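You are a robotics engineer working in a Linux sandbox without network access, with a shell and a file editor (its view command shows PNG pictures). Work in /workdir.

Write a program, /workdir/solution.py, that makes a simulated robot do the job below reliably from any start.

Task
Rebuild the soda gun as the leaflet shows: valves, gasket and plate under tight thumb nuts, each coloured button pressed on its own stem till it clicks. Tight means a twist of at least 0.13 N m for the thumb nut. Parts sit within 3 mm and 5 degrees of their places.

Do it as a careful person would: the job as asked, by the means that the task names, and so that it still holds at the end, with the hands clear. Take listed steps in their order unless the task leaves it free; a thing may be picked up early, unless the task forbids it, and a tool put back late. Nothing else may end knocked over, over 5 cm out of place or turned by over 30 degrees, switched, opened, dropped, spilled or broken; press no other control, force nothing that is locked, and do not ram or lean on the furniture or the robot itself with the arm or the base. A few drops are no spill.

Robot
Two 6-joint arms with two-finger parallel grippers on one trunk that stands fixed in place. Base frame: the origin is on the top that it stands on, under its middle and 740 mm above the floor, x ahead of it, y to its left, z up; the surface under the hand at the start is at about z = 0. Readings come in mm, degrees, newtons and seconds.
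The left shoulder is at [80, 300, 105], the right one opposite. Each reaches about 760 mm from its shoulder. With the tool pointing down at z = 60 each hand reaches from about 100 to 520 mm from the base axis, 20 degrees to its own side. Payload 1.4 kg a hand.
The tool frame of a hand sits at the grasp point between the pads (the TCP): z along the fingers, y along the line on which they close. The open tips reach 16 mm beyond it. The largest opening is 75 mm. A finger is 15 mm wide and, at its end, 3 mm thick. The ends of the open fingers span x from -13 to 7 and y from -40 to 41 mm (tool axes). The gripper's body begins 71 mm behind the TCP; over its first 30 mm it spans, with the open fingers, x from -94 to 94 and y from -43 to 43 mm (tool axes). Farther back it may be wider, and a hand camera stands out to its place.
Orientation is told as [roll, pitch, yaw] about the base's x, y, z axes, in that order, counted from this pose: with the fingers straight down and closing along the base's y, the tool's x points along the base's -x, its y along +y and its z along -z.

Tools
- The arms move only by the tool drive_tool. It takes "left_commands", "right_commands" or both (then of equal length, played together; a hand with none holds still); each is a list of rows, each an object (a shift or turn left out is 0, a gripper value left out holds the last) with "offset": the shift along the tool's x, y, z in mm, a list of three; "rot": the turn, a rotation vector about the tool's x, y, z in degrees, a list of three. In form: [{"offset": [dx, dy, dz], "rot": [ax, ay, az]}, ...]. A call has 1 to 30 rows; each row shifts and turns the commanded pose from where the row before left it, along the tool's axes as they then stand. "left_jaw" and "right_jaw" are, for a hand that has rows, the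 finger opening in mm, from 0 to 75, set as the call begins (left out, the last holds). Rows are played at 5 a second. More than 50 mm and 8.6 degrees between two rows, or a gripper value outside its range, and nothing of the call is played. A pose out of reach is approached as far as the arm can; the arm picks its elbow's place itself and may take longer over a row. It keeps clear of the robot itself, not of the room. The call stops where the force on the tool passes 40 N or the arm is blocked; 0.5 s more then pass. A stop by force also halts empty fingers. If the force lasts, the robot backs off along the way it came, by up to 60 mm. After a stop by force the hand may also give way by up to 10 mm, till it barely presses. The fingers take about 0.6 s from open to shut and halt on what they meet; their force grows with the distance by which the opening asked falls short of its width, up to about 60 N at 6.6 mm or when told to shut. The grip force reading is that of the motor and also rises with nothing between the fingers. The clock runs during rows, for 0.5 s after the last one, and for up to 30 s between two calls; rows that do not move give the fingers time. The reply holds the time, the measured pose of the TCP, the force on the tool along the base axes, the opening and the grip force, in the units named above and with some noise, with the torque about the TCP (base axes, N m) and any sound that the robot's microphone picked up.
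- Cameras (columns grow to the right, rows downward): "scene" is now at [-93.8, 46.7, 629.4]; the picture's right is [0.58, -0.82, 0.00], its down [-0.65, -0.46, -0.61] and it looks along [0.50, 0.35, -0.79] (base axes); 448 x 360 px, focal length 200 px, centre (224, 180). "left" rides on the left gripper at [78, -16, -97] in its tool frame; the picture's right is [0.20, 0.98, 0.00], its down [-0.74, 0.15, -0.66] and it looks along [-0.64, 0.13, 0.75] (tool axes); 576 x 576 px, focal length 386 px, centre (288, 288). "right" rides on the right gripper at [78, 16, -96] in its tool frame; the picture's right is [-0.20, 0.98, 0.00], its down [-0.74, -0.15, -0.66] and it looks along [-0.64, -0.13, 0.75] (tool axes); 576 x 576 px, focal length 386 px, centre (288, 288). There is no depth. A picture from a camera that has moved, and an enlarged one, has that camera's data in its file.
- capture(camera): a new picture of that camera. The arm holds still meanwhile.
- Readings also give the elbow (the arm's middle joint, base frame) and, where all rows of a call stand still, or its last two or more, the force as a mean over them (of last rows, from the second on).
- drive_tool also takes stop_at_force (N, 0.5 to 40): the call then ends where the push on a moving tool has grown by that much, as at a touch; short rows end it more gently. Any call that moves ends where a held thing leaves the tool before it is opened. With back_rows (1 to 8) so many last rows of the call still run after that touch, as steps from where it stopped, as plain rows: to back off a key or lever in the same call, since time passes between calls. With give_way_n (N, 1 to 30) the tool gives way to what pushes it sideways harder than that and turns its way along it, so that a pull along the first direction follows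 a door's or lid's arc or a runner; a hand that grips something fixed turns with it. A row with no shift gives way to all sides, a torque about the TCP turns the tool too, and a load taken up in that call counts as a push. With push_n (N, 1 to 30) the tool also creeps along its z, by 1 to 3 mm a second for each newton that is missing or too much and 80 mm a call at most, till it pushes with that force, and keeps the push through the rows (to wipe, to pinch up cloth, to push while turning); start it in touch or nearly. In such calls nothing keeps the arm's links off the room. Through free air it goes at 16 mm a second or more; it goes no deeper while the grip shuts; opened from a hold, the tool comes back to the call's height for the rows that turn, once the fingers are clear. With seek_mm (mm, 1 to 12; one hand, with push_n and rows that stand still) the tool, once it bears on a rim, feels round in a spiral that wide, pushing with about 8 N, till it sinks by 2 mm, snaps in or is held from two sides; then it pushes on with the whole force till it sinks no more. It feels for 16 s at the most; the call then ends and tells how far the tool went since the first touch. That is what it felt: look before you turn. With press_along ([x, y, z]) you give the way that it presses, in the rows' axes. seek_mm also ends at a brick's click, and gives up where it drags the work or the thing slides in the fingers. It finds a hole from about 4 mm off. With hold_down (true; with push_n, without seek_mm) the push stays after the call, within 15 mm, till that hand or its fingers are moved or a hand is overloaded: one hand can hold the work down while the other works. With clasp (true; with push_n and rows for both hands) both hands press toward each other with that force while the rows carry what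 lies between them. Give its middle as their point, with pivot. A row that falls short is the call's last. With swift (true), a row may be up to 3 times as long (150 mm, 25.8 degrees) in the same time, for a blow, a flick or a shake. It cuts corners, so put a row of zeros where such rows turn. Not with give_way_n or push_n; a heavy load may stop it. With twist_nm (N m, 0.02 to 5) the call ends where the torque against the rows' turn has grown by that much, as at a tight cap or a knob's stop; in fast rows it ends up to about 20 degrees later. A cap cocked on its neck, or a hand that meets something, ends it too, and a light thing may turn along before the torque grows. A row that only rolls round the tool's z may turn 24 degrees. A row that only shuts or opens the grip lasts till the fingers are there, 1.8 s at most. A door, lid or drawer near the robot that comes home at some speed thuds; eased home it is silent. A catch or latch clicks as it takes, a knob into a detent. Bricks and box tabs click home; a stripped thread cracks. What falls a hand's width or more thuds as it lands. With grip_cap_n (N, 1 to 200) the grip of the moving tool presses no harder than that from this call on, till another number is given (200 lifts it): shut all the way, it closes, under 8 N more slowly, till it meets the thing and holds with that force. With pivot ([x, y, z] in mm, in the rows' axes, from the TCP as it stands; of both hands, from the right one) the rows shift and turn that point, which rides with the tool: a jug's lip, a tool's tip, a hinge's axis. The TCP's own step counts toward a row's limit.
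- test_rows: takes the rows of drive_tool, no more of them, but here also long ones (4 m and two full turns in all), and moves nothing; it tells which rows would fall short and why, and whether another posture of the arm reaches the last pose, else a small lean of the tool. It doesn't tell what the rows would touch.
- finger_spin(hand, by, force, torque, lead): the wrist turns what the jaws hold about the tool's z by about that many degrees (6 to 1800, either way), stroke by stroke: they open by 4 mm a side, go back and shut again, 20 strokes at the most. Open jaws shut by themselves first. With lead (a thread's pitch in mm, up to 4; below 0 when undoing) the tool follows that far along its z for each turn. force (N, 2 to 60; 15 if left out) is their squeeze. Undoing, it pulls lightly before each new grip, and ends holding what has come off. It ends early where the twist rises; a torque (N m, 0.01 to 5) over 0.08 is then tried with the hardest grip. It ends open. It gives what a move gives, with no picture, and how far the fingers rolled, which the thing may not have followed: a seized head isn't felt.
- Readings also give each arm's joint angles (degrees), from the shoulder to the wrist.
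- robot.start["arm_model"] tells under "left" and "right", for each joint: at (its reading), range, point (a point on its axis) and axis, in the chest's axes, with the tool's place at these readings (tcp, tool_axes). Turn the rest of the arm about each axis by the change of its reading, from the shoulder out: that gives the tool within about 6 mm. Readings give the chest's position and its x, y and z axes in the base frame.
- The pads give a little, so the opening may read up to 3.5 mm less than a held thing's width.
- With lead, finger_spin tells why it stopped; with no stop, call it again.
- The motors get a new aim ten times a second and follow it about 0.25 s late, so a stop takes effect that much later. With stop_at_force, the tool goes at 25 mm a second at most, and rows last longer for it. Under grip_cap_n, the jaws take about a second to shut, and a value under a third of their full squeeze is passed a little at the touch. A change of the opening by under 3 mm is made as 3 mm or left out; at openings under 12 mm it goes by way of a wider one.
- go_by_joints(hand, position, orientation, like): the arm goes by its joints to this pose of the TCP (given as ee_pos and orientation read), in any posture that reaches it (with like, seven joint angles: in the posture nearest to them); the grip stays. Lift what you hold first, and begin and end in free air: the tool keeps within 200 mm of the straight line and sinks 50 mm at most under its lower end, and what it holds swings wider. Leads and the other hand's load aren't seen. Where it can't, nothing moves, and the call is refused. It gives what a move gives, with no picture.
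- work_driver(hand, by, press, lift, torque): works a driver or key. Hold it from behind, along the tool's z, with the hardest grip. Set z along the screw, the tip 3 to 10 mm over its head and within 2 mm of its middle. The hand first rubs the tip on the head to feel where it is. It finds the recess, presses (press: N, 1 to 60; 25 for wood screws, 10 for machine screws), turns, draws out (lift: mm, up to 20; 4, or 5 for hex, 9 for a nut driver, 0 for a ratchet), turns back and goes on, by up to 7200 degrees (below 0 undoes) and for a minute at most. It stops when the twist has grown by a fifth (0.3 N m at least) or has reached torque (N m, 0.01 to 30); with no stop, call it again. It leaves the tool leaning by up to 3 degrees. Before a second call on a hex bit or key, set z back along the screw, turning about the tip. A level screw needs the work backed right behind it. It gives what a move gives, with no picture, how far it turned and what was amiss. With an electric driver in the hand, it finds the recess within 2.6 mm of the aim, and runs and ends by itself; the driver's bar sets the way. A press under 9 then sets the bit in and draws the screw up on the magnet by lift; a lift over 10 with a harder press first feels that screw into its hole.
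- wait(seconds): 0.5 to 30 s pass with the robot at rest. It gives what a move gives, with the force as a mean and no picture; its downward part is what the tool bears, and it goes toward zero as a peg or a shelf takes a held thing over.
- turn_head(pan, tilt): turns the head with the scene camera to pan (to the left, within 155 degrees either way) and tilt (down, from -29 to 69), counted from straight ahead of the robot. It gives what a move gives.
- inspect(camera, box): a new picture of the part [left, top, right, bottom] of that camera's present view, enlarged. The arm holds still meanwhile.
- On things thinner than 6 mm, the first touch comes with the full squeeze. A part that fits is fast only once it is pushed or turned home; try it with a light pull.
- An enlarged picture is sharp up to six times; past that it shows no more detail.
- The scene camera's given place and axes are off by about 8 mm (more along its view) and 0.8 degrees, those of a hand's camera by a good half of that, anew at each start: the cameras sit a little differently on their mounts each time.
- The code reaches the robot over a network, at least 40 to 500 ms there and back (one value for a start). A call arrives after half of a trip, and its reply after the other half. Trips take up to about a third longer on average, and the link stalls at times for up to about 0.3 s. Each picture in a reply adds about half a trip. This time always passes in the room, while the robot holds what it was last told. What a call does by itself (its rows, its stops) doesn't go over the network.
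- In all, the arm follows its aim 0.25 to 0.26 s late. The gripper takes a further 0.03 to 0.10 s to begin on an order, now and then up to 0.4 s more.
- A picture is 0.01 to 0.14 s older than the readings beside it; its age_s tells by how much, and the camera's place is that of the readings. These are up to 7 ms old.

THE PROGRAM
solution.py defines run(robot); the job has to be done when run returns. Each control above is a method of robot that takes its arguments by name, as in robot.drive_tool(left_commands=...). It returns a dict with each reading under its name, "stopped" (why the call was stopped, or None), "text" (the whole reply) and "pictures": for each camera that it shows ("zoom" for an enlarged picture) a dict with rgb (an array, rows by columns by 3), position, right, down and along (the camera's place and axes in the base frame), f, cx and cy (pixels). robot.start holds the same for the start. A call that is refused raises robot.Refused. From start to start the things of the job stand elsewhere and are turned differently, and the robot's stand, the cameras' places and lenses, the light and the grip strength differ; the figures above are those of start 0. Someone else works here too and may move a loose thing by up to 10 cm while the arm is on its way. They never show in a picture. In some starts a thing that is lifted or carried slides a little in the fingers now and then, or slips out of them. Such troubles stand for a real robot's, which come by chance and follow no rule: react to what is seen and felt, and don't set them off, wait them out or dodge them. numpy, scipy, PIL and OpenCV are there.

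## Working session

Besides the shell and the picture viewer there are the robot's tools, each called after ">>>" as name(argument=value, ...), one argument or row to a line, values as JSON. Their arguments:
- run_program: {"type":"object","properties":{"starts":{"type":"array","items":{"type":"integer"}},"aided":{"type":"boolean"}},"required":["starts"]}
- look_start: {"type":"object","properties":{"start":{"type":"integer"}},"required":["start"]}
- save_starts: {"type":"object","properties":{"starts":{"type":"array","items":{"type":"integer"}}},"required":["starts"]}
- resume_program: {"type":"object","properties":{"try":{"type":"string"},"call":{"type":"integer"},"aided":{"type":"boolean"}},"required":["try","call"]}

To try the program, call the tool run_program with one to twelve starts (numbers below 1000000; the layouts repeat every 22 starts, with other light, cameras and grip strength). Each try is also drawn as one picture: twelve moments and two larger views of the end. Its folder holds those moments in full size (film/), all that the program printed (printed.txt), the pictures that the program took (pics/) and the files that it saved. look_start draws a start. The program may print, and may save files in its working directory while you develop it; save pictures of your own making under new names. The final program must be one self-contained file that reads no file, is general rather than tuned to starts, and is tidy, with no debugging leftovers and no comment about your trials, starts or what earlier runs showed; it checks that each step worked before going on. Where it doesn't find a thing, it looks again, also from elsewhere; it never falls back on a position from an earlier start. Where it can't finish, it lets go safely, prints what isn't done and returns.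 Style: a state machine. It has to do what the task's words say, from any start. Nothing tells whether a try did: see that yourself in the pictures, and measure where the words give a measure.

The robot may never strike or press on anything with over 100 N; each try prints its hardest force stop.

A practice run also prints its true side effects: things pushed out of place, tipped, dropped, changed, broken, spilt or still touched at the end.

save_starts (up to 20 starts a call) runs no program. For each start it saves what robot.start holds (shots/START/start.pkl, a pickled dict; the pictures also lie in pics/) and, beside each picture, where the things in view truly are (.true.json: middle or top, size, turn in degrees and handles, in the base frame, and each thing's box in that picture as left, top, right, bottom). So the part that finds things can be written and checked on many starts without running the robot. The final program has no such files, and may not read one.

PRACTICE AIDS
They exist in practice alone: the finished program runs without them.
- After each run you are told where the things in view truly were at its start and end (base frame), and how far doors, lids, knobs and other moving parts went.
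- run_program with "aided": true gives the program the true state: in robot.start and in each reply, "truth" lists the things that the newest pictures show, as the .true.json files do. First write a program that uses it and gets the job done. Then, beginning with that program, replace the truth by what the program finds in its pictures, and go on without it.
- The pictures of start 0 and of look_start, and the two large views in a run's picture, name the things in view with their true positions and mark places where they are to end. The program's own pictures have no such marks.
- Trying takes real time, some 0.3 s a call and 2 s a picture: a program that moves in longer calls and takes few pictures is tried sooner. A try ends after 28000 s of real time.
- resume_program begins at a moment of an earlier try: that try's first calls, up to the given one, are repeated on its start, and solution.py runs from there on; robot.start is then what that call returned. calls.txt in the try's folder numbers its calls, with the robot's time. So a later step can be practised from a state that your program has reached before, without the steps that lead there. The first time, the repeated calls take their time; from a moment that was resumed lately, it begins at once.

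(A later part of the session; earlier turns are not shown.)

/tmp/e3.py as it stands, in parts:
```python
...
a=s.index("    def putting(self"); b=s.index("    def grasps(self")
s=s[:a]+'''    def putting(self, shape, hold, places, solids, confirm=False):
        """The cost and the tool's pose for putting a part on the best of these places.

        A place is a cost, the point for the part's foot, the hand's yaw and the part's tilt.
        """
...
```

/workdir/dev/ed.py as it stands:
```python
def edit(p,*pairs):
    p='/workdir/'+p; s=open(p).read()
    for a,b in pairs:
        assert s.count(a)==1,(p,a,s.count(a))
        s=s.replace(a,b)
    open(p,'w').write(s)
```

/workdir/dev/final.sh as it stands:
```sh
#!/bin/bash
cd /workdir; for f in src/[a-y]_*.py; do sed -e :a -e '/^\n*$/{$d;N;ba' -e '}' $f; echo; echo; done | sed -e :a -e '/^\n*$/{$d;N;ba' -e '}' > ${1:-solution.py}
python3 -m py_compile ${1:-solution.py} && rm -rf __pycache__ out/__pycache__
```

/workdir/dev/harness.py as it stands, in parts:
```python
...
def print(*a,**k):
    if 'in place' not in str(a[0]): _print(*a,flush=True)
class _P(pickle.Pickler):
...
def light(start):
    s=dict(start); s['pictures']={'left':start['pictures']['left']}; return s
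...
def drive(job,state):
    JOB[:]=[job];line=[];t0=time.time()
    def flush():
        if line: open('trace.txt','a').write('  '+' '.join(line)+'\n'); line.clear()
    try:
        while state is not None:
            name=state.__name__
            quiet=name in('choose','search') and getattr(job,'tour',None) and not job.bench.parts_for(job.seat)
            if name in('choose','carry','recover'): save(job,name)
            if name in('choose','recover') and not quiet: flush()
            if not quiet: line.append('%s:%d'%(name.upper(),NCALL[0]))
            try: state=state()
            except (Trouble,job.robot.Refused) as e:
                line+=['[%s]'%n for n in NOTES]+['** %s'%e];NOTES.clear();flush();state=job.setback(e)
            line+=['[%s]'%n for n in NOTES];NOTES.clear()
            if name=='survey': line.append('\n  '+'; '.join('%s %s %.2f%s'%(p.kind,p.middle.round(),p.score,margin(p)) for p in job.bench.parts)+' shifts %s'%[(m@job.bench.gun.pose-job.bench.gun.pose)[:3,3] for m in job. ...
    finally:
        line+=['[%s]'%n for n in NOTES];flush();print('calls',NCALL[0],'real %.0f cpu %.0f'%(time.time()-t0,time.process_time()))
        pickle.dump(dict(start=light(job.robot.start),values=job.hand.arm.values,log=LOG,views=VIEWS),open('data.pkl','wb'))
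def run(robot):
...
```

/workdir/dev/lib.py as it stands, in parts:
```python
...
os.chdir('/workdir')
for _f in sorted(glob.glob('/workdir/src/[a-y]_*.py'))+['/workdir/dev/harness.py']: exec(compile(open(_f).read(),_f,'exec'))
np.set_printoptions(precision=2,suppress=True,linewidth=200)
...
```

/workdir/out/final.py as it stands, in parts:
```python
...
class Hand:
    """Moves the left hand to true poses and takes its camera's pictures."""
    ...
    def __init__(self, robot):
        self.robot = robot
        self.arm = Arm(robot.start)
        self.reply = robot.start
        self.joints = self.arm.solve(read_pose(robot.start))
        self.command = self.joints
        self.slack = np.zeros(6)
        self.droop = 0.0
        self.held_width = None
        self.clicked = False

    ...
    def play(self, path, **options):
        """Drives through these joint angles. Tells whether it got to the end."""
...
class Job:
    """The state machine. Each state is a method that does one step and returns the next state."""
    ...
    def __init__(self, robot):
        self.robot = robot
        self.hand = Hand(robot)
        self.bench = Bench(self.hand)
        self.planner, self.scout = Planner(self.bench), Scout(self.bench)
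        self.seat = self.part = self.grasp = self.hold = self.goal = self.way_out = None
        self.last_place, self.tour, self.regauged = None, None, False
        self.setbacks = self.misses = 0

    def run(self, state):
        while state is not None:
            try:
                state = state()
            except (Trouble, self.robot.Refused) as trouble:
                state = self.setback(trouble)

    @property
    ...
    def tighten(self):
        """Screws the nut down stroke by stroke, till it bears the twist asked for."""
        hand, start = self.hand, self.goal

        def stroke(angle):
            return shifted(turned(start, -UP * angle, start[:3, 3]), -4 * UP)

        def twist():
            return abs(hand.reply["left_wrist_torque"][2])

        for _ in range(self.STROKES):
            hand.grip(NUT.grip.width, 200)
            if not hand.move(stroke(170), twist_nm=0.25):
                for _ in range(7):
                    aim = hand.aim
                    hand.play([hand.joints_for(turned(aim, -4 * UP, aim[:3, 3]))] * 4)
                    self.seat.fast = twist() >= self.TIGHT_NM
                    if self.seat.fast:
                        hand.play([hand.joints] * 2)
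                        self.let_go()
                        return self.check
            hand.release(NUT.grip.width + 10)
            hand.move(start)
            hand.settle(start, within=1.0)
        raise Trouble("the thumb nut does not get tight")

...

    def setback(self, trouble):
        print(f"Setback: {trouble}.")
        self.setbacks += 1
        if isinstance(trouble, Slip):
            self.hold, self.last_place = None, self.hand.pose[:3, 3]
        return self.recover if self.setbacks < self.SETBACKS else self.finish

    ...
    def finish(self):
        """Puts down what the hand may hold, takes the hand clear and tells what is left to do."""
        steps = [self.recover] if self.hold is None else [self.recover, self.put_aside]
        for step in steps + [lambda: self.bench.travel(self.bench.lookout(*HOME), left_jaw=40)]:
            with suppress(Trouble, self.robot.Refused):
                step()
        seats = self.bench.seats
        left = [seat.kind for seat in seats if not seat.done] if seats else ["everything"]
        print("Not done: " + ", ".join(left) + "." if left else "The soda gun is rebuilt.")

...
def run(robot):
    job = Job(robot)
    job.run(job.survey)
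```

```bash
cd /workdir/dev; cat > /tmp/e6.py <<'E'
from ed import edit
edit('src/h_job.py',
("""    def run(self, state):
        while state is not None:
            try:
                state = state()
            except (Trouble, self.robot.Refused) as trouble:
                state = self.setback(trouble)
""","""    def run(self):
        \"\"\"Goes from state to state. Whatever goes wrong in one of them counts as a setback.\"\"\"
        state = self.survey
        while state is not None:
            try:
                state = state()
            except Exception as trouble:
                state = self.setback(trouble)
"""),
("""            with suppress(Trouble, self.robot.Refused):
""","""            with suppress(Exception):
"""),
("""    job = Job(robot)
    job.run(job.survey)
""","""    Job(robot).run()
"""),
("""        self.robot = robot
        self.hand = Hand(robot)
""","""        self.hand = Hand(robot)
"""),
("""        def twist():
            return abs(hand.reply["left_wrist_torque"][2])

""",""),
("""                    self.seat.fast = twist() >= self.TIGHT_NM
                    if self.seat.fast:
                        hand.play([hand.joints] * 2)
""","""                    twist = abs(hand.reply["left_wrist_torque"][2])
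                    if twist >= self.TIGHT_NM:
                        print(f"The thumb nut is tight with {twist:.2f} N m.")
                        self.seat.fast = True
                        hand.play([hand.joints] * 2)
"""),
("""    def setback(self, trouble):
""","""    def setback(self, trouble):
        \"\"\"Counts what went wrong, and gives up when one step has failed too often.\"\"\"
"""))
edit('dev/harness.py',("except (Trouble,job.robot.Refused) as e:","except (Trouble,job.hand.robot.Refused) as e:"),("light(job.robot.start)","light(job.hand.robot.start)"),("if 'in place' not in str(a[0]):","if 'in place' not in str(a[0]) and 'is tight' not in str(a[0]):"))
E
PYTHONPATH=. python3 /tmp/e6.py; cd ..; grep -n "self.robot" src/h_job.py; dev/final.sh out/final.py; python3 dev/lint.py; grep -n "#" out/final.py | grep -v -- "-----"; sed -n '/^class Planner/,/^# ---.* job/p' out/final.py | sed -n 1,110p
```

```text
2162 lines; >100: 65 >110: 0 max 110
162:    # Each group of errors: what to expect, and how far off that may be.
195:        # The pictures leave open where the whole scene lies: the reading straight ahead settles it.
796:# What the parts go into or onto, each told from its top.
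838:# The buttons' hue, saturation and brightness beside the table, and how these vary with the light.
845:# The finger's outline, from its tip up: z, the x of its two edges, and its thickness.
848:# Rack, wrist and camera, in the tool's frame.
1078:# Places to look over the table from: azimuth and radius from the arm's foot, height, and the
1079:# hand's turn and pitch.
1089:# The gun in its cradle, from the table under the middle of its bores. Its head points along y.
1098:# The room that is left to the things of the neighbouring workplace, in the same frame.
1101:# What the gasket or the plate lies on at first, from the table under its middle.
1107:# The leaflet's steps: kind, shape and place of each part, the heights of its foot where it comes
1108:# to rest and where it first meets the gun, and what it meets there.
1400:            # Much else has the straight sides of a lying part, or its circles, but seldom both.
1442:    # By how much the hand is turned at the lookouts, in each round of a search.
1850:    # Where to aim, ahead and to the left of the measured place, at first and after each miss.
1882:    # States that find the work.
1916:    # States that fetch a part.
2006:    # States that fit a part.
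2101:    # States that deal with trouble, and the end.
2135:    # Moves that several states share.
class Planner:
    """Chooses how to take a part and how to put it down."""

    def __init__(self, bench):
        self.bench, self.hand, self.arm = bench, bench.hand, bench.arm
        self.chance = np.random.default_rng(0)
        self.refusals = 0

    def awkwardness(self, pose):
        """The cost of an arm's posture."""
        joints = self.arm.joints_for(pose)
        if joints is None:
            return np.inf
        leeway = self.arm.leeway(joints)
        if leeway < 35:
            leeway = min(leeway, self.arm.leeway(self.arm.links(joints)))
        return max(10 - leeway, 0) / 4 + max(45 - joints[2], 0) / 8 if leeway > -10 else np.inf

    def tightness(self, poses, opening, solids):
        """The cost of passing near things on the way out from the first pose."""
        least = 3.0
        for pose in poses:
            least = min(least, self.bench.room(pose, opening, solids)
                        - min(length((pose - poses[0])[:3, 3]) / 15, 4))
            if least < 0:
                return np.inf
        return 2 * (3 - least)

    def blindness(self, pose, part):
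        """The cost of not seeing all of a part from a pose."""
        eye = (pose @ self.arm.mount)[:3, 3]
        share = in_sight(self.bench.solids(without=part), eye, part.axis + UP).mean()
        return 4 * (1 - share) if share > 0.4 else np.inf

    def rising(self, part, solids):
        """The cost of taking a lying part at such a slant that the hand can stand it up."""
        grasps = [Grasp(part, yaw, pitch, 0, 0, False, part.shape.grip.width + 12)
                  for yaw, pitch in ((0, 36), (180, -40))]
        return min(12, *(self.awkwardness(grasp.pose) + self.awkwardness(grasp.back(LOOK_BACK))
                         + self.tightness([grasp.back(1), grasp.back(15)], grasp.opening, solids)
                         for grasp in grasps))

    def refusal(self, above, pose):
        """No cost if the robot lets the hand go to the first pose and on to the second one.

        Near its own arm the robot is also asked about the way that the hand will truly take.
        """
        try:
            path = self.bench.route(self.hand.pose, above) + self.hand.straight(above, pose, 15)
        except Trouble:
            return np.inf
        paths = [path]
        if self.arm.leeway(path[-1]) < 45:
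            paths.append(path[:-7] + [self.arm.links(joints) for joints in path[-7:]])
        self.refusals = 0 if all(map(self.hand.allows, paths)) else self.refusals + 1
        if self.refusals and self.refusals % 20 == 0:
            raise Trouble("the robot refuses all ways from here")
        return np.inf if self.refusals else 0

    def putting(self, shape, hold, places, solids, confirm=False):
        """The cost and the tool's pose for putting a part on the best of these places.

        A place is a cost, the point for the part's foot, the hand's yaw and the part's tilt.
        """
        def above(pose, height=34):
            return shifted(pose, UP * height)

        options = []
        for cost, foot, yaw, tilt in places:
            pitch = abs(wrapped(tilt - lean_of(hold)))
            if pitch < 75:
                cost += abs(wrapped(yaw - self.arm.azimuth(foot))) / 60
                options.append((cost + max(pitch - 24, 0) / 7 + max(pitch - 58, 0) / 4,
                                holding(hold, foot, yaw, tilt)))
        tests = [self.awkwardness, lambda pose: self.awkwardness(above(pose)),
                 lambda pose: self.tightness([above(pose, 4 + shape.grip.overhang), above(pose)],
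                                             shape.grip.width + 8, solids)]
        if confirm:
            tests.append(lambda pose: self.refusal(above(pose), pose))
        return cheapest(options, *tests)

    def places_on(self, shape, pose, cost=0):
        """The places, one for each yaw of the hand, at which a part stands in that pose."""
        yaws = (self.arm.azimuth(pose[:3, 3]) + np.arange(-135, 136, 15) if shape in ROUND
                else bearing(pose[:3, 0]) + np.array([-90, 90]))
        return [(cost, pose[:3, 3], yaw, 0) for yaw in yaws]

    def spare_places(self, part, solids):
        """Places for a part that has to be taken anew on its way: a sheet's rest, or free table."""
        shape = part.shape
        if shape not in ROUND:
            panel = self.bench.covers[shape]
            rest = part.pose if panel.pose is None else shifted(panel.footing, 12 * UP)
            return self.places_on(shape, rest, 8)
        points = np.array([self.arm.foot + radius * heading(azimuth)
                           for radius in range(170, 321, 30) for azimuth in range(-70, 71, 7)])
        rooms = [clearance(solids, point + np.outer([8, 30], UP), enough=60) for point in points]
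        points = points[np.argsort(8 * self.chance.random(len(points)) - rooms)]
        places = [place for point in points[:4] for place in self.places_on(shape, frame(None, point), 8)]
        if part.tilt > 45:
            beds = [shape.resting(point, 0, 90, self.arm.azimuth(point) + spin)
                    for point in points[:8] for spin in (-115, -90, -65, 65, 90, 115)]
            costs = [self.rising(Part(shape, bed), solids) for bed in beds]
            places += [(costs[k] + cost, beds[k][:3, 3], bearing(beds[k][:3, 2] * side), side * tilt)
                       for k in np.argsort(costs)[:10]
                       for side in (-1, 1) for cost, tilt in ((17, 90), (19, 105))]
        return places

    def grasps(self, part, whim):
        """All ways to take a part, each with its cost. A whim makes for other choices."""
```

```bash
cd /workdir; cat dev/final.sh; dev/final.sh; wc -l solution.py; python3 -c "import ast;ast.parse(open('solution.py').read())"; grep -n "truth\|open(\|pickle\|harness\|trace" solution.py | head
```

```text
#!/bin/bash
cd /workdir; for f in src/[a-y]_*.py; do sed -e :a -e '/^\n*$/{$d;N;ba' -e '}' $f; echo; echo; done | sed -e :a -e '/^\n*$/{$d;N;ba' -e '}' > ${1:-solution.py}
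python3 -m py_compile ${1:-solution.py} && rm -rf __pycache__ out/__pycache__
2161 solution.py
156:    """The left arm's kinematics, and the errors that lie between its readings and the truth."""
1337:                and self.view.scale(part.middle) > 1.1 and self.in_the_open(part))
1339:    def in_the_open(self, part, share=0.4):
1504:        elif parts[0].score < 0.55 and finder.in_the_open(guess, 0.8):
```

>>> run_program(
  starts=[20,21,42,43,171,98,56,57,58,59,60,62],
  aided=false,
)

```text
start 20: the program ran to its end; ended at 1536 s after 764 calls; force stops 0; side effects: none; picture: runs/035_start20/film.png
truly, at the start (base frame, mm): gun gasket middle [475.0, 340.0, 13.0], turned -90.0 degrees; button plate middle [449.0, 129.0, 14.0], turned -92.0 degrees; thumb nut middle [416.0, 316.0, 10.0], turned -92.0 degrees; thumb nut middle [298.0, 145.0, 10.0], turned -38.0 degrees; bar torch middle [398.0, -389.0, 54.0], turned -30.0 degrees; snuffer lid middle [475.0, -245.0, 35.0], turned -90.0 degrees; serving slate middle [360.0, -225.0, 9.0], turned -90.0 degrees; gasket rest middle [475.0, 340.0, 6.0], turned -90.0 degrees; brass chimney middle [255.0, -255.0, 14.0], turned -90.0 degrees; plate rest middle [449.0, 129.0, 6.0], turned -92.0 degrees; soda gun leaflet middle [625.0, 293.0, 133.0], turned -92.0 degrees; valve holder middle [370.0, 495.0, 9.0], turned -90.0 degrees; smoke top middle [475.0, -105.0, 18.0], turned -90.0 degrees; rim seal middle [255.0, -155.0, 6.0], turned -90.0 degrees; smoker leaflet middle [629.0, -225.0, 133.0], turned -90.0 degrees; ice block middle [380.0, -45.0, 22.0], turned -78.0 degrees
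truly, at the end (base frame, mm): valve spool middle [375.0, 322.0, 65.0], turned -123.0 degrees; gun gasket middle [360.0, 280.0, 67.0], turned 90.0 degrees; button plate middle [360.0, 279.0, 70.0], turned -90.0 degrees; thumb nut middle [360.0, 356.0, 82.0], turned 161.0 degrees; thumb nut middle [360.0, 204.0, 82.0], turned -32.0 degrees; brown button middle [375.0, 322.0, 83.0], turned 46.0 degrees; green button middle [375.0, 294.0, 83.0], turned 119.0 degrees; red button middle [345.0, 322.0, 83.0], turned -15.0 degrees; blue button middle [345.0, 294.0, 83.0], turned -27.0 degrees; bar torch middle [398.0, -389.0, 54.0], turned -30.0 degrees; snuffer lid middle [475.0, -245.0, 35.0], turned -90.0 degrees; serving slate middle [360.0, -225.0, 9.0], turned -90.0 degrees; brass chimney middle [255.0, -255.0, 14.0], turned -90.0 degrees; smoke top middle [475.0, -105.0, 18.0], turned -90.0 degrees; rim seal middle [255.0, -155.0, 6.0], turned -90.0 degrees; smoker leaflet middle [629.0, -225.0, 133.0], turned -90.0 degrees
The valve is in place.
The valve is in place.
The valve is in place.
The valve is in place.
The valve is in place.
The valve is in place.
The valve is in place.
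The valve is in place.
The gasket is in place.
The plate is in place.
The thumb nut is tight with 0.38 N m.
The thumb nut is in place.
The thumb nut is tight with 0.36 N m.
The thumb nut is in place.
The white button is in place.
The yellow button is in place.
The green button is in place.
The brown button is in place.
The purple button is in place.
The orange button is in place.
The blue button is in place.
The red button is in place.
The soda gun is rebuilt.

start 21: the program ran to its end; ended at 1630 s after 837 calls; force stops 0; side effects: none; picture: runs/035_start21/film.png
truly, at the start (base frame, mm): valve spool middle [509.0, 611.0, 19.0], turned 89.0 degrees; valve spool middle [234.0, 482.0, 19.0], turned -15.0 degrees; gun gasket middle [475.0, 340.0, 13.0], turned -90.0 degrees; button plate middle [467.0, 114.0, 14.0], turned -93.0 degrees; bar torch middle [398.0, -389.0, 54.0], turned -30.0 degrees; snuffer lid middle [475.0, -245.0, 35.0], turned -90.0 degrees; serving slate middle [360.0, -225.0, 9.0], turned -90.0 degrees; brass chimney middle [255.0, -255.0, 14.0], turned -90.0 degrees; rim seal middle [255.0, -155.0, 6.0], turned -90.0 degrees; smoke top middle [475.0, -105.0, 18.0], turned -90.0 degrees; smoker leaflet middle [629.0, -225.0, 133.0], turned -90.0 degrees; valve holder middle [370.0, 495.0, 9.0], turned -90.0 degrees; ice block middle [380.0, -45.0, 22.0], turned -78.0 degrees; ice dish middle [380.0, -45.0, 5.0], turned -90.0 degrees; rocks glass middle [270.0, -45.0, 42.0], turned -90.0 degrees
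truly, at the end (base frame, mm): gun gasket middle [360.0, 280.0, 67.0], turned 90.0 degrees; button plate middle [360.0, 279.0, 70.0], turned -90.0 degrees; thumb nut middle [360.0, 356.0, 82.0], turned 121.0 degrees; brown button middle [375.0, 322.0, 83.0], turned -144.0 degrees; green button middle [375.0, 294.0, 83.0], turned -2.0 degrees; red button middle [345.0, 322.0, 83.0], turned 115.0 degrees; blue button middle [345.0, 294.0, 83.0], turned 60.0 degrees; bar torch middle [398.0, -389.0, 54.0], turned -30.0 degrees; snuffer lid middle [475.0, -245.0, 35.0], turned -90.0 degrees; serving slate middle [360.0, -225.0, 9.0], turned -90.0 degrees; brass chimney middle [255.0, -255.0, 14.0], turned -90.0 degrees; rim seal middle [255.0, -155.0, 6.0], turned -90.0 degrees; smoke top middle [475.0, -105.0, 18.0], turned -90.0 degrees; smoker leaflet middle [629.0, -225.0, 133.0], turned -90.0 degrees; valve holder middle [370.0, 495.0, 9.0], turned -90.0 degrees; ice block middle [380.0, -45.0, 22.0], turned -78.0 degrees
The valve is in place.
The valve is in place.
The valve is in place.
The valve is in place.
The valve is in place.
The valve is in place.
The valve is in place.
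The valve is in place.
The gasket is in place.
The plate is in place.
The thumb nut is tight with 0.38 N m.
The thumb nut is in place.
The thumb nut is tight with 0.33 N m.
The thumb nut is in place.
The white button is in place.
The yellow button is in place.
The green button is in place.
The brown button is in place.
The purple button is in place.
The orange button is in place.
Setback: the robot refuses all ways from here.
Setback: the robot refuses all ways from here.
The blue button is in place.
The red button is in place.
The soda gun is rebuilt.

start 42: the program ran to its end; ended at 1586 s after 794 calls; force stops 0; side effects: none; picture: runs/035_start42/film.png
truly, at the start (base frame, mm): gun gasket middle [475.0, 340.0, 13.0], turned -90.0 degrees; button plate middle [449.0, 129.0, 14.0], turned -92.0 degrees; thumb nut middle [416.0, 316.0, 10.0], turned -92.0 degrees; thumb nut middle [298.0, 145.0, 10.0], turned -38.0 degrees; bar torch middle [398.0, -389.0, 54.0], turned -30.0 degrees; snuffer lid middle [475.0, -245.0, 35.0], turned -90.0 degrees; serving slate middle [360.0, -225.0, 9.0], turned -90.0 degrees; gasket rest middle [475.0, 340.0, 6.0], turned -90.0 degrees; brass chimney middle [255.0, -255.0, 14.0], turned -90.0 degrees; plate rest middle [449.0, 129.0, 6.0], turned -92.0 degrees; soda gun leaflet middle [625.0, 293.0, 133.0], turned -92.0 degrees; valve holder middle [370.0, 495.0, 9.0], turned -90.0 degrees; smoke top middle [475.0, -105.0, 18.0], turned -90.0 degrees; rim seal middle [255.0, -155.0, 6.0], turned -90.0 degrees; smoker leaflet middle [629.0, -225.0, 133.0], turned -90.0 degrees; ice block middle [380.0, -45.0, 22.0], turned -78.0 degrees
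truly, at the end (base frame, mm): gun gasket middle [360.0, 281.0, 67.0], turned 90.0 degrees; button plate middle [361.0, 279.0, 70.0], turned -90.0 degrees; thumb nut middle [360.0, 356.0, 82.0], turned 165.0 degrees; thumb nut middle [360.0, 204.0, 82.0], turned -31.0 degrees; brown button middle [375.0, 322.0, 83.0], turned 46.0 degrees; green button middle [375.0, 294.0, 83.0], turned 118.0 degrees; red button middle [345.0, 322.0, 83.0], turned -15.0 degrees; blue button middle [345.0, 294.0, 83.0], turned -27.0 degrees; bar torch middle [398.0, -389.0, 54.0], turned -30.0 degrees; snuffer lid middle [475.0, -245.0, 35.0], turned -90.0 degrees; serving slate middle [360.0, -225.0, 9.0], turned -90.0 degrees; brass chimney middle [255.0, -255.0, 14.0], turned -90.0 degrees; smoke top middle [475.0, -105.0, 18.0], turned -90.0 degrees; rim seal middle [255.0, -155.0, 6.0], turned -90.0 degrees; smoker leaflet middle [629.0, -225.0, 133.0], turned -90.0 degrees; valve holder middle [370.0, 495.0, 9.0], turned -90.0 degrees
The valve is in place.
The valve is in place.
The valve is in place.
The valve is in place.
The valve is in place.
The valve is in place.
The valve is in place.
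Setback: the valve has not gone in.
The valve is in place.
The gasket is in place.
The plate is in place.
The thumb nut is tight with 0.37 N m.
The thumb nut is in place.
The thumb nut is tight with 0.33 N m.
The thumb nut is in place.
The white button is in place.
The yellow button is in place.
The green button is in place.
The brown button is in place.
The purple button is in place.
The orange button is in place.
The blue button is in place.
The red button is in place.
The soda gun is rebuilt.

start 43: the program ran to its end; ended at 1413 s after 876 calls; force stops 1, the hardest at 40 N; side effects: none; picture: runs/035_start43/film.png
truly, at the start (base frame, mm): valve spool middle [509.0, 611.0, 19.0], turned 89.0 degrees; valve spool middle [234.0, 482.0, 19.0], turned -15.0 degrees; gun gasket middle [475.0, 340.0, 13.0], turned -90.0 degrees; button plate middle [467.0, 114.0, 14.0], turned -93.0 degrees; thumb nut middle [221.0, 135.0, 10.0], turned 115.0 degrees; bar torch middle [398.0, -389.0, 54.0], turned -30.0 degrees; snuffer lid middle [475.0, -245.0, 35.0], turned -90.0 degrees; serving slate middle [360.0, -225.0, 9.0], turned -90.0 degrees; brass chimney middle [255.0, -255.0, 14.0], turned -90.0 degrees; rim seal middle [255.0, -155.0, 6.0], turned -90.0 degrees; smoke top middle [475.0, -105.0, 18.0], turned -90.0 degrees; smoker leaflet middle [629.0, -225.0, 133.0], turned -90.0 degrees; valve holder middle [370.0, 495.0, 9.0], turned -90.0 degrees; ice block middle [380.0, -45.0, 22.0], turned -78.0 degrees; ice dish middle [380.0, -45.0, 5.0], turned -90.0 degrees; rocks glass middle [270.0, -45.0, 42.0], turned -90.0 degrees
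truly, at the end (base frame, mm): valve spool middle [375.0, 322.0, 65.0], turned 168.0 degrees; gun gasket middle [359.0, 280.0, 67.0], turned 90.0 degrees; button plate middle [359.0, 280.0, 70.0], turned -90.0 degrees; thumb nut middle [360.0, 356.0, 82.0], turned 119.0 degrees; thumb nut middle [360.0, 204.0, 82.0], turned 108.0 degrees; brown button middle [375.0, 322.0, 83.0], turned -145.0 degrees; green button middle [375.0, 294.0, 83.0], turned -3.0 degrees; red button middle [345.0, 322.0, 83.0], turned 115.0 degrees; blue button middle [345.0, 294.0, 83.0], turned -23.0 degrees; bar torch middle [398.0, -389.0, 54.0], turned -30.0 degrees; snuffer lid middle [475.0, -245.0, 35.0], turned -90.0 degrees; serving slate middle [360.0, -225.0, 9.0], turned -90.0 degrees; brass chimney middle [255.0, -255.0, 14.0], turned -90.0 degrees; rim seal middle [255.0, -155.0, 6.0], turned -90.0 degrees; smoke top middle [475.0, -105.0, 18.0], turned -90.0 degrees; smoker leaflet middle [629.0, -225.0, 133.0], turned -90.0 degrees
The valve is in place.
The valve is in place.
The valve is in place.
The valve is in place.
The valve is in place.
The valve is in place.
The valve is in place.
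The valve is in place.
The gasket is in place.
The plate is in place.
The thumb nut is tight with 0.37 N m.
The thumb nut is in place.
The thumb nut is tight with 0.30 N m.
The thumb nut is in place.
The white button is in place.
The yellow button is in place.
The green button is in place.
The brown button is in place.
The purple button is in place.
The orange button is in place.
Setback: the robot refuses all ways from here.
Setback: the robot refuses all ways from here.
Setback: the jaws have not caught the part.
Setback: something is in the hand's way.
Setback: the arm was held up on its way.
The blue button is in place.
The red button is in place.
The soda gun is rebuilt.

start 171: the program ran to its end; ended at 1669 s after 802 calls; force stops 0; side effects: none; picture: runs/035_start171/film.png
truly, at the start (base frame, mm): valve spool middle [365.0, 360.0, 19.0], turned 93.0 degrees; valve spool middle [372.0, 230.0, 5.0], turned 91.0 degrees; gun gasket middle [416.0, 330.0, 13.0], turned -89.0 degrees; button plate middle [419.0, 134.0, 14.0], turned -86.0 degrees; thumb nut middle [105.0, 136.0, 10.0], turned -153.0 degrees; brown button middle [201.0, 210.0, 7.0], turned 20.0 degrees; yellow button middle [285.0, 75.0, 7.0], turned 126.0 degrees; red button middle [192.0, 81.0, 7.0], turned 143.0 degrees; blue button middle [230.0, 147.0, 7.0], turned 15.0 degrees; purple button middle [150.0, 84.0, 7.0], turned 83.0 degrees; snuffer lid middle [425.0, -245.0, 35.0], turned -90.0 degrees; gasket rest middle [416.0, 330.0, 6.0], turned -89.0 degrees; bar torch middle [348.0, -389.0, 54.0], turned -30.0 degrees; serving slate middle [310.0, -225.0, 9.0], turned -90.0 degrees; soda gun leaflet middle [579.0, 280.0, 133.0], turned -90.0 degrees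; smoker leaflet middle [579.0, -225.0, 133.0], turned -90.0 degrees
truly, at the end (base frame, mm): valve spool middle [325.0, 322.0, 65.0], turned 111.0 degrees; gun gasket middle [310.0, 280.0, 67.0], turned 90.0 degrees; button plate middle [309.0, 280.0, 70.0], turned -90.0 degrees; thumb nut middle [310.0, 204.0, 82.0], turned -104.0 degrees; thumb nut middle [310.0, 356.0, 82.0], turned 127.0 degrees; brown button middle [325.0, 322.0, 83.0], turned 85.0 degrees; green button middle [325.0, 294.0, 83.0], turned -113.0 degrees; yellow button middle [325.0, 266.0, 83.0], turned 163.0 degrees; white button middle [325.0, 238.0, 83.0], turned 105.0 degrees; red button middle [295.0, 322.0, 83.0], turned 163.0 degrees; blue button middle [295.0, 294.0, 83.0], turned 70.0 degrees; orange button middle [295.0, 266.0, 83.0], turned 40.0 degrees; purple button middle [295.0, 238.0, 83.0], turned -176.0 degrees; snuffer lid middle [425.0, -245.0, 35.0], turned -90.0 degrees; bar torch middle [348.0, -389.0, 54.0], turned -30.0 degrees; serving slate middle [310.0, -225.0, 9.0], turned -90.0 degrees
The valve is in place.
The valve is in place.
The valve is in place.
The valve is in place.
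The valve is in place.
The valve is in place.
The valve is in place.
The valve is in place.
The gasket is in place.
The plate is in place.
The thumb nut is tight with 0.35 N m.
The thumb nut is in place.
The thumb nut is tight with 0.30 N m.
The thumb nut is in place.
The white button is in place.
The yellow button is in place.
The green button is in place.
The brown button is in place.
The purple button is in place.
The orange button is in place.
The blue button is in place.
The red button is in place.
The soda gun is rebuilt.

start 98: the program ran to its end; ended at 1514 s after 824 calls; force stops 0; side effects: none; picture: runs/035_start98/film.png
truly, at the start (base frame, mm): valve spool middle [409.0, 394.0, 19.0], turned 139.0 degrees; valve spool middle [415.0, 254.0, 19.0], turned -117.0 degrees; valve spool middle [519.0, 494.0, 19.0], turned 147.0 degrees; gun gasket middle [475.0, 340.0, 13.0], turned -90.0 degrees; button plate middle [464.0, 132.0, 14.0], turned -94.0 degrees; white button middle [404.0, 431.0, 7.0], turned -121.0 degrees; bar torch middle [398.0, -389.0, 54.0], turned -30.0 degrees; snuffer lid middle [475.0, -245.0, 35.0], turned -90.0 degrees; serving slate middle [360.0, -225.0, 9.0], turned -90.0 degrees; gasket rest middle [475.0, 340.0, 6.0], turned -90.0 degrees; brass chimney middle [255.0, -255.0, 14.0], turned -90.0 degrees; plate rest middle [464.0, 132.0, 6.0], turned -94.0 degrees; valve holder middle [370.0, 495.0, 9.0], turned -90.0 degrees; soda gun leaflet middle [621.0, 240.0, 133.0], turned -91.0 degrees; rim seal middle [255.0, -155.0, 6.0], turned -90.0 degrees; smoke top middle [475.0, -105.0, 18.0], turned -90.0 degrees
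truly, at the end (base frame, mm): valve spool middle [375.0, 322.0, 65.0], turned 34.0 degrees; gun gasket middle [360.0, 280.0, 67.0], turned 90.0 degrees; button plate middle [359.0, 280.0, 70.0], turned -90.0 degrees; thumb nut middle [360.0, 356.0, 82.0], turned 106.0 degrees; brown button middle [375.0, 322.0, 83.0], turned -153.0 degrees; green button middle [375.0, 294.0, 83.0], turned 69.0 degrees; red button middle [345.0, 322.0, 83.0], turned 42.0 degrees; blue button middle [345.0, 294.0, 83.0], turned -65.0 degrees; bar torch middle [398.0, -389.0, 54.0], turned -30.0 degrees; snuffer lid middle [475.0, -245.0, 35.0], turned -90.0 degrees; serving slate middle [360.0, -225.0, 9.0], turned -90.0 degrees; brass chimney middle [255.0, -255.0, 14.0], turned -90.0 degrees; rim seal middle [255.0, -155.0, 6.0], turned -90.0 degrees; smoke top middle [475.0, -105.0, 18.0], turned -90.0 degrees; smoker leaflet middle [629.0, -225.0, 133.0], turned -90.0 degrees; ice block middle [380.0, -45.0, 22.0], turned -78.0 degrees
The valve is in place.
The valve is in place.
The valve is in place.
The valve is in place.
The valve is in place.
The valve is in place.
The valve is in place.
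The valve is in place.
The gasket is in place.
The plate is in place.
The thumb nut is tight with 0.33 N m.
The thumb nut is in place.
The thumb nut is tight with 0.41 N m.
The thumb nut is in place.
The white button is in place.
The yellow button is in place.
The green button is in place.
The brown button is in place.
The purple button is in place.
The orange button is in place.
The blue button is in place.
The red button is in place.
The soda gun is rebuilt.

start 56: the program ran to its end; ended at 1536 s after 839 calls; force stops 0; side effects: none; picture: runs/035_start56/film.png
truly, at the start (base frame, mm): valve spool middle [423.0, 421.0, 19.0], turned 27.0 degrees; gun gasket middle [475.0, 340.0, 13.0], turned -90.0 degrees; button plate middle [475.0, 130.0, 14.0], turned -90.0 degrees; thumb nut middle [281.0, 160.0, 10.0], turned -139.0 degrees; thumb nut middle [414.0, 138.0, 10.0], turned 164.0 degrees; green button middle [416.0, 261.0, 7.0], turned 119.0 degrees; bar torch middle [398.0, -389.0, 54.0], turned -30.0 degrees; snuffer lid middle [475.0, -245.0, 35.0], turned -90.0 degrees; serving slate middle [360.0, -225.0, 9.0], turned -90.0 degrees; gasket rest middle [475.0, 340.0, 6.0], turned -90.0 degrees; brass chimney middle [255.0, -255.0, 14.0], turned -90.0 degrees; plate rest middle [475.0, 130.0, 6.0], turned -90.0 degrees; valve holder middle [370.0, 495.0, 9.0], turned -90.0 degrees; soda gun leaflet middle [631.0, 274.0, 133.0], turned -90.0 degrees; rim seal middle [255.0, -155.0, 6.0], turned -90.0 degrees; smoke top middle [475.0, -105.0, 18.0], turned -90.0 degrees
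truly, at the end (base frame, mm): valve spool middle [375.0, 294.0, 65.0], turned 88.0 degrees; valve spool middle [345.0, 294.0, 65.0], turned -16.0 degrees; valve spool middle [375.0, 322.0, 65.0], turned -128.0 degrees; valve spool middle [345.0, 322.0, 65.0], turned -142.0 degrees; gun gasket middle [360.0, 280.0, 67.0], turned 90.0 degrees; button plate middle [359.0, 281.0, 70.0], turned -90.0 degrees; thumb nut middle [360.0, 204.0, 82.0], turned -132.0 degrees; thumb nut middle [360.0, 356.0, 82.0], turned 165.0 degrees; brown button middle [375.0, 322.0, 83.0], turned -85.0 degrees; green button middle [375.0, 294.0, 83.0], turned 141.0 degrees; red button middle [345.0, 322.0, 83.0], turned 126.0 degrees; blue button middle [345.0, 294.0, 83.0], turned -100.0 degrees; bar torch middle [398.0, -389.0, 54.0], turned -30.0 degrees; snuffer lid middle [475.0, -245.0, 35.0], turned -90.0 degrees; serving slate middle [360.0, -225.0, 9.0], turned -90.0 degrees; brass chimney middle [255.0, -255.0, 14.0], turned -90.0 degrees
The valve is in place.
The valve is in place.
The valve is in place.
The valve is in place.
The valve is in place.
The valve is in place.
The valve is in place.
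The valve is in place.
The gasket is in place.
The plate is in place.
The thumb nut is tight with 0.48 N m.
The thumb nut is in place.
The thumb nut is tight with 0.35 N m.
The thumb nut is in place.
The white button is in place.
The yellow button is in place.
The green button is in place.
The brown button is in place.
The purple button is in place.
The orange button is in place.
The blue button is in place.
The red button is in place.
The soda gun is rebuilt.

start 57: the program ran to its end; ended at 1364 s after 766 calls; force stops 0; side effects: none; picture: runs/035_start57/film.png
truly, at the start (base frame, mm): valve spool middle [481.0, 483.0, 19.0], turned -73.0 degrees; gun gasket middle [470.0, 319.0, 13.0], turned -90.0 degrees; button plate middle [463.0, 85.0, 14.0], turned -89.0 degrees; thumb nut middle [234.0, 305.0, 10.0], turned -153.0 degrees; bar torch middle [398.0, -389.0, 54.0], turned -30.0 degrees; snuffer lid middle [475.0, -245.0, 35.0], turned -90.0 degrees; gasket rest middle [470.0, 319.0, 6.0], turned -90.0 degrees; serving slate middle [360.0, -225.0, 9.0], turned -90.0 degrees; brass chimney middle [255.0, -255.0, 14.0], turned -90.0 degrees; valve holder middle [370.0, 495.0, 9.0], turned -90.0 degrees; soda gun leaflet middle [616.0, 364.0, 133.0], turned -90.0 degrees; smoke top middle [475.0, -105.0, 18.0], turned -90.0 degrees; rim seal middle [255.0, -155.0, 6.0], turned -90.0 degrees; smoker leaflet middle [629.0, -225.0, 133.0], turned -90.0 degrees; plate rest middle [463.0, 85.0, 6.0], turned -89.0 degrees; ice block middle [380.0, -45.0, 22.0], turned -78.0 degrees
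truly, at the end (base frame, mm): valve spool middle [375.0, 322.0, 65.0], turned 97.0 degrees; gun gasket middle [359.0, 280.0, 67.0], turned 90.0 degrees; button plate middle [359.0, 281.0, 70.0], turned -90.0 degrees; thumb nut middle [360.0, 204.0, 82.0], turned 32.0 degrees; thumb nut middle [360.0, 356.0, 82.0], turned -122.0 degrees; brown button middle [375.0, 322.0, 83.0], turned 53.0 degrees; green button middle [375.0, 294.0, 83.0], turned 64.0 degrees; red button middle [345.0, 322.0, 83.0], turned 30.0 degrees; blue button middle [345.0, 294.0, 83.0], turned 124.0 degrees; bar torch middle [398.0, -389.0, 54.0], turned -30.0 degrees; snuffer lid middle [475.0, -245.0, 35.0], turned -90.0 degrees; serving slate middle [360.0, -225.0, 9.0], turned -90.0 degrees; brass chimney middle [255.0, -255.0, 14.0], turned -90.0 degrees; smoke top middle [475.0, -105.0, 18.0], turned -90.0 degrees; rim seal middle [255.0, -155.0, 6.0], turned -90.0 degrees; smoker leaflet middle [629.0, -225.0, 133.0], turned -90.0 degrees
The valve is in place.
The valve is in place.
The valve is in place.
The valve is in place.
The valve is in place.
The valve is in place.
The valve is in place.
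The valve is in place.
The gasket is in place.
The plate is in place.
The thumb nut is tight with 0.32 N m.
The thumb nut is in place.
The thumb nut is tight with 0.31 N m.
The thumb nut is in place.
The white button is in place.
The yellow button is in place.
The green button is in place.
The brown button is in place.
The purple button is in place.
The orange button is in place.
The blue button is in place.
The red button is in place.
The soda gun is rebuilt.

start 58: the program ran to its end; ended at 1491 s after 761 calls; force stops 0; side effects: none; picture: runs/035_start58/film.png
truly, at the start (base frame, mm): valve spool middle [512.0, 526.0, 19.0], turned 25.0 degrees; valve spool middle [487.0, 483.0, 19.0], turned -42.0 degrees; valve spool middle [410.0, 312.0, 19.0], turned -102.0 degrees; gun gasket middle [470.0, 326.0, 13.0], turned -87.0 degrees; button plate middle [483.0, 82.0, 14.0], turned -92.0 degrees; thumb nut middle [240.0, 198.0, 10.0], turned 42.0 degrees; thumb nut middle [135.0, 219.0, 10.0], turned -100.0 degrees; yellow button middle [471.0, 204.0, 7.0], turned -145.0 degrees; red button middle [490.0, 447.0, 7.0], turned -178.0 degrees; bar torch middle [398.0, -389.0, 54.0], turned -30.0 degrees; snuffer lid middle [475.0, -245.0, 35.0], turned -90.0 degrees; serving slate middle [360.0, -225.0, 9.0], turned -90.0 degrees; gasket rest middle [470.0, 326.0, 6.0], turned -87.0 degrees; brass chimney middle [255.0, -255.0, 14.0], turned -90.0 degrees; soda gun leaflet middle [629.0, 280.0, 133.0], turned -90.0 degrees; rim seal middle [255.0, -155.0, 6.0], turned -90.0 degrees
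truly, at the end (base frame, mm): valve spool middle [375.0, 294.0, 65.0], turned 51.0 degrees; valve spool middle [375.0, 266.0, 65.0], turned 43.0 degrees; valve spool middle [375.0, 238.0, 65.0], turned 150.0 degrees; valve spool middle [375.0, 322.0, 65.0], turned 0.0 degrees; gun gasket middle [360.0, 279.0, 67.0], turned -90.0 degrees; button plate middle [360.0, 280.0, 70.0], turned 90.0 degrees; thumb nut middle [360.0, 356.0, 82.0], turned 73.0 degrees; thumb nut middle [360.0, 204.0, 82.0], turned -166.0 degrees; brown button middle [375.0, 322.0, 83.0], turned -89.0 degrees; green button middle [375.0, 294.0, 83.0], turned 115.0 degrees; yellow button middle [375.0, 266.0, 83.0], turned -92.0 degrees; white button middle [375.0, 238.0, 83.0], turned -65.0 degrees; red button middle [345.0, 322.0, 83.0], turned -88.0 degrees; blue button middle [345.0, 294.0, 83.0], turned -3.0 degrees; bar torch middle [398.0, -389.0, 54.0], turned -30.0 degrees; snuffer lid middle [475.0, -245.0, 35.0], turned -90.0 degrees
The valve is in place.
The valve is in place.
The valve is in place.
The valve is in place.
The valve is in place.
The valve is in place.
The valve is in place.
The valve is in place.
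The gasket is in place.
The plate is in place.
The thumb nut is tight with 0.36 N m.
The thumb nut is in place.
The thumb nut is tight with 0.48 N m.
The thumb nut is in place.
The white button is in place.
The yellow button is in place.
The green button is in place.
The brown button is in place.
The purple button is in place.
The orange button is in place.
The blue button is in place.
The red button is in place.
The soda gun is rebuilt.

start 59: the program ran to its end; ended at 1281 s after 767 calls; force stops 0; side effects: none; picture: runs/035_start59/film.png
truly, at the start (base frame, mm): valve spool middle [171.0, 554.0, 19.0], turned -58.0 degrees; valve spool middle [380.0, 611.0, 19.0], turned 58.0 degrees; gun gasket middle [482.0, 336.0, 13.0], turned -91.0 degrees; button plate middle [482.0, 82.0, 14.0], turned -92.0 degrees; thumb nut middle [172.0, 137.0, 10.0], turned 100.0 degrees; white button middle [297.0, 603.0, 7.0], turned -73.0 degrees; orange button middle [410.0, 571.0, 7.0], turned -98.0 degrees; bar torch middle [398.0, -389.0, 54.0], turned -30.0 degrees; snuffer lid middle [475.0, -245.0, 35.0], turned -90.0 degrees; serving slate middle [360.0, -225.0, 9.0], turned -90.0 degrees; brass chimney middle [255.0, -255.0, 14.0], turned -90.0 degrees; rim seal middle [255.0, -155.0, 6.0], turned -90.0 degrees; smoke top middle [475.0, -105.0, 18.0], turned -90.0 degrees; smoker leaflet middle [629.0, -225.0, 133.0], turned -90.0 degrees; valve holder middle [370.0, 495.0, 9.0], turned -90.0 degrees; ice block middle [380.0, -45.0, 22.0], turned -78.0 degrees
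truly, at the end (base frame, mm): valve spool middle [375.0, 322.0, 65.0], turned -14.0 degrees; gun gasket middle [360.0, 279.0, 67.0], turned 90.0 degrees; button plate middle [360.0, 280.0, 70.0], turned 90.0 degrees; thumb nut middle [360.0, 204.0, 82.0], turned 82.0 degrees; thumb nut middle [360.0, 356.0, 82.0], turned 92.0 degrees; brown button middle [375.0, 322.0, 83.0], turned 71.0 degrees; green button middle [375.0, 294.0, 83.0], turned 161.0 degrees; white button middle [375.0, 238.0, 83.0], turned -135.0 degrees; red button middle [345.0, 322.0, 83.0], turned 126.0 degrees; blue button middle [345.0, 294.0, 83.0], turned 4.0 degrees; bar torch middle [398.0, -389.0, 54.0], turned -30.0 degrees; snuffer lid middle [475.0, -245.0, 35.0], turned -90.0 degrees; serving slate middle [360.0, -225.0, 9.0], turned -90.0 degrees; brass chimney middle [255.0, -255.0, 14.0], turned -90.0 degrees; rim seal middle [255.0, -155.0, 6.0], turned -90.0 degrees; smoke top middle [475.0, -105.0, 18.0], turned -90.0 degrees
The valve is in place.
The valve is in place.
The valve is in place.
The valve is in place.
The valve is in place.
The valve is in place.
The valve is in place.
The valve is in place.
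The gasket is in place.
The plate is in place.
The thumb nut is tight with 0.34 N m.
The thumb nut is in place.
The thumb nut is tight with 0.32 N m.
The thumb nut is in place.
The white button is in place.
The yellow button is in place.
The green button is in place.
The brown button is in place.
The purple button is in place.
Setback: the orange button has not gone in.
The orange button is in place.
The blue button is in place.
The red button is in place.
The soda gun is rebuilt.

start 60: the program ran to its end; ended at 1387 s after 760 calls; force stops 0; side effects: none; picture: runs/035_start60/film.png
truly, at the start (base frame, mm): valve spool middle [353.0, 645.0, 19.0], turned 154.0 degrees; gun gasket middle [452.0, 347.0, 13.0], turned -86.0 degrees; button plate middle [479.0, 136.0, 14.0], turned -85.0 degrees; thumb nut middle [226.0, 126.0, 10.0], turned 70.0 degrees; green button middle [515.0, 535.0, 7.0], turned -171.0 degrees; white button middle [431.0, 604.0, 7.0], turned 66.0 degrees; bar torch middle [398.0, -389.0, 54.0], turned -30.0 degrees; snuffer lid middle [475.0, -245.0, 35.0], turned -90.0 degrees; serving slate middle [360.0, -225.0, 9.0], turned -90.0 degrees; brass chimney middle [255.0, -255.0, 14.0], turned -90.0 degrees; rim seal middle [255.0, -155.0, 6.0], turned -90.0 degrees; smoke top middle [475.0, -105.0, 18.0], turned -90.0 degrees; smoker leaflet middle [629.0, -225.0, 133.0], turned -90.0 degrees; valve holder middle [370.0, 495.0, 9.0], turned -90.0 degrees; ice block middle [380.0, -45.0, 22.0], turned -78.0 degrees; ice dish middle [380.0, -45.0, 5.0], turned -90.0 degrees
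truly, at the end (base frame, mm): valve spool middle [375.0, 322.0, 65.0], turned -98.0 degrees; button plate middle [359.0, 281.0, 70.0], turned -90.0 degrees; thumb nut middle [360.0, 356.0, 82.0], turned -90.0 degrees; brown button middle [375.0, 322.0, 83.0], turned 119.0 degrees; green button middle [375.0, 294.0, 83.0], turned 161.0 degrees; red button middle [345.0, 322.0, 83.0], turned -163.0 degrees; blue button middle [345.0, 294.0, 83.0], turned -61.0 degrees; bar torch middle [398.0, -389.0, 54.0], turned -30.0 degrees; snuffer lid middle [475.0, -245.0, 35.0], turned -90.0 degrees; serving slate middle [360.0, -225.0, 9.0], turned -90.0 degrees; brass chimney middle [255.0, -255.0, 14.0], turned -90.0 degrees; rim seal middle [255.0, -155.0, 6.0], turned -90.0 degrees; smoke top middle [475.0, -105.0, 18.0], turned -90.0 degrees; smoker leaflet middle [629.0, -225.0, 133.0], turned -90.0 degrees; gasket rest middle [452.0, 347.0, 6.0], turned -86.0 degrees; ice block middle [380.0, -45.0, 22.0], turned -78.0 degrees
The valve is in place.
The valve is in place.
The valve is in place.
The valve is in place.
The valve is in place.
The valve is in place.
The valve is in place.
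The valve is in place.
The gasket is in place.
The plate is in place.
The thumb nut is tight with 0.33 N m.
The thumb nut is in place.
The thumb nut is tight with 0.31 N m.
The thumb nut is in place.
The white button is in place.
The yellow button is in place.
The green button is in place.
The brown button is in place.
The purple button is in place.
The orange button is in place.
The blue button is in place.
The red button is in place.
The soda gun is rebuilt.

start 62: the program ran to its end; ended at 1293 s after 788 calls; force stops 0; side effects: none; picture: runs/035_start62/film.png
truly, at the start (base frame, mm): valve spool middle [414.0, 301.0, 19.0], turned -98.0 degrees; valve spool middle [411.0, 425.0, 19.0], turned -174.0 degrees; gun gasket middle [475.0, 340.0, 13.0], turned -90.0 degrees; button plate middle [458.0, 125.0, 14.0], turned -103.0 degrees; thumb nut middle [178.0, 107.0, 10.0], turned 105.0 degrees; thumb nut middle [117.0, 66.0, 10.0], turned 68.0 degrees; bar torch middle [398.0, -389.0, 54.0], turned -30.0 degrees; gasket rest middle [475.0, 340.0, 6.0], turned -90.0 degrees; snuffer lid middle [475.0, -245.0, 35.0], turned -90.0 degrees; serving slate middle [360.0, -225.0, 9.0], turned -90.0 degrees; brass chimney middle [255.0, -255.0, 14.0], turned -90.0 degrees; plate rest middle [458.0, 125.0, 6.0], turned -103.0 degrees; soda gun leaflet middle [624.0, 275.0, 133.0], turned -92.0 degrees; valve holder middle [370.0, 495.0, 9.0], turned -90.0 degrees; smoke top middle [475.0, -105.0, 18.0], turned -90.0 degrees; smoker leaflet middle [629.0, -225.0, 133.0], turned -90.0 degrees
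truly, at the end (base frame, mm): valve spool middle [375.0, 322.0, 65.0], turned -170.0 degrees; gun gasket middle [360.0, 279.0, 67.0], turned 90.0 degrees; button plate middle [359.0, 279.0, 70.0], turned -90.0 degrees; thumb nut middle [360.0, 356.0, 82.0], turned 143.0 degrees; thumb nut middle [360.0, 204.0, 82.0], turned 72.0 degrees; brown button middle [375.0, 322.0, 83.0], turned -56.0 degrees; green button middle [375.0, 294.0, 83.0], turned 144.0 degrees; red button middle [345.0, 322.0, 83.0], turned -87.0 degrees; blue button middle [345.0, 294.0, 83.0], turned 160.0 degrees; bar torch middle [398.0, -389.0, 54.0], turned -30.0 degrees; snuffer lid middle [475.0, -245.0, 35.0], turned -90.0 degrees; serving slate middle [360.0, -225.0, 9.0], turned -90.0 degrees; brass chimney middle [255.0, -255.0, 14.0], turned -90.0 degrees; smoke top middle [475.0, -105.0, 18.0], turned -90.0 degrees; smoker leaflet middle [629.0, -225.0, 133.0], turned -90.0 degrees; rim seal middle [255.0, -155.0, 6.0], turned -90.0 degrees
The valve is in place.
The valve is in place.
The valve is in place.
The valve is in place.
The valve is in place.
The valve is in place.
The valve is in place.
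The valve is in place.
The gasket is in place.
The plate is in place.
The thumb nut is tight with 0.35 N m.
The thumb nut is in place.
The thumb nut is tight with 0.36 N m.
The thumb nut is in place.
The white button is in place.
The yellow button is in place.
The green button is in place.
The brown button is in place.
The purple button is in place.
The orange button is in place.
The blue button is in place.
The red button is in place.
The soda gun is rebuilt.
```

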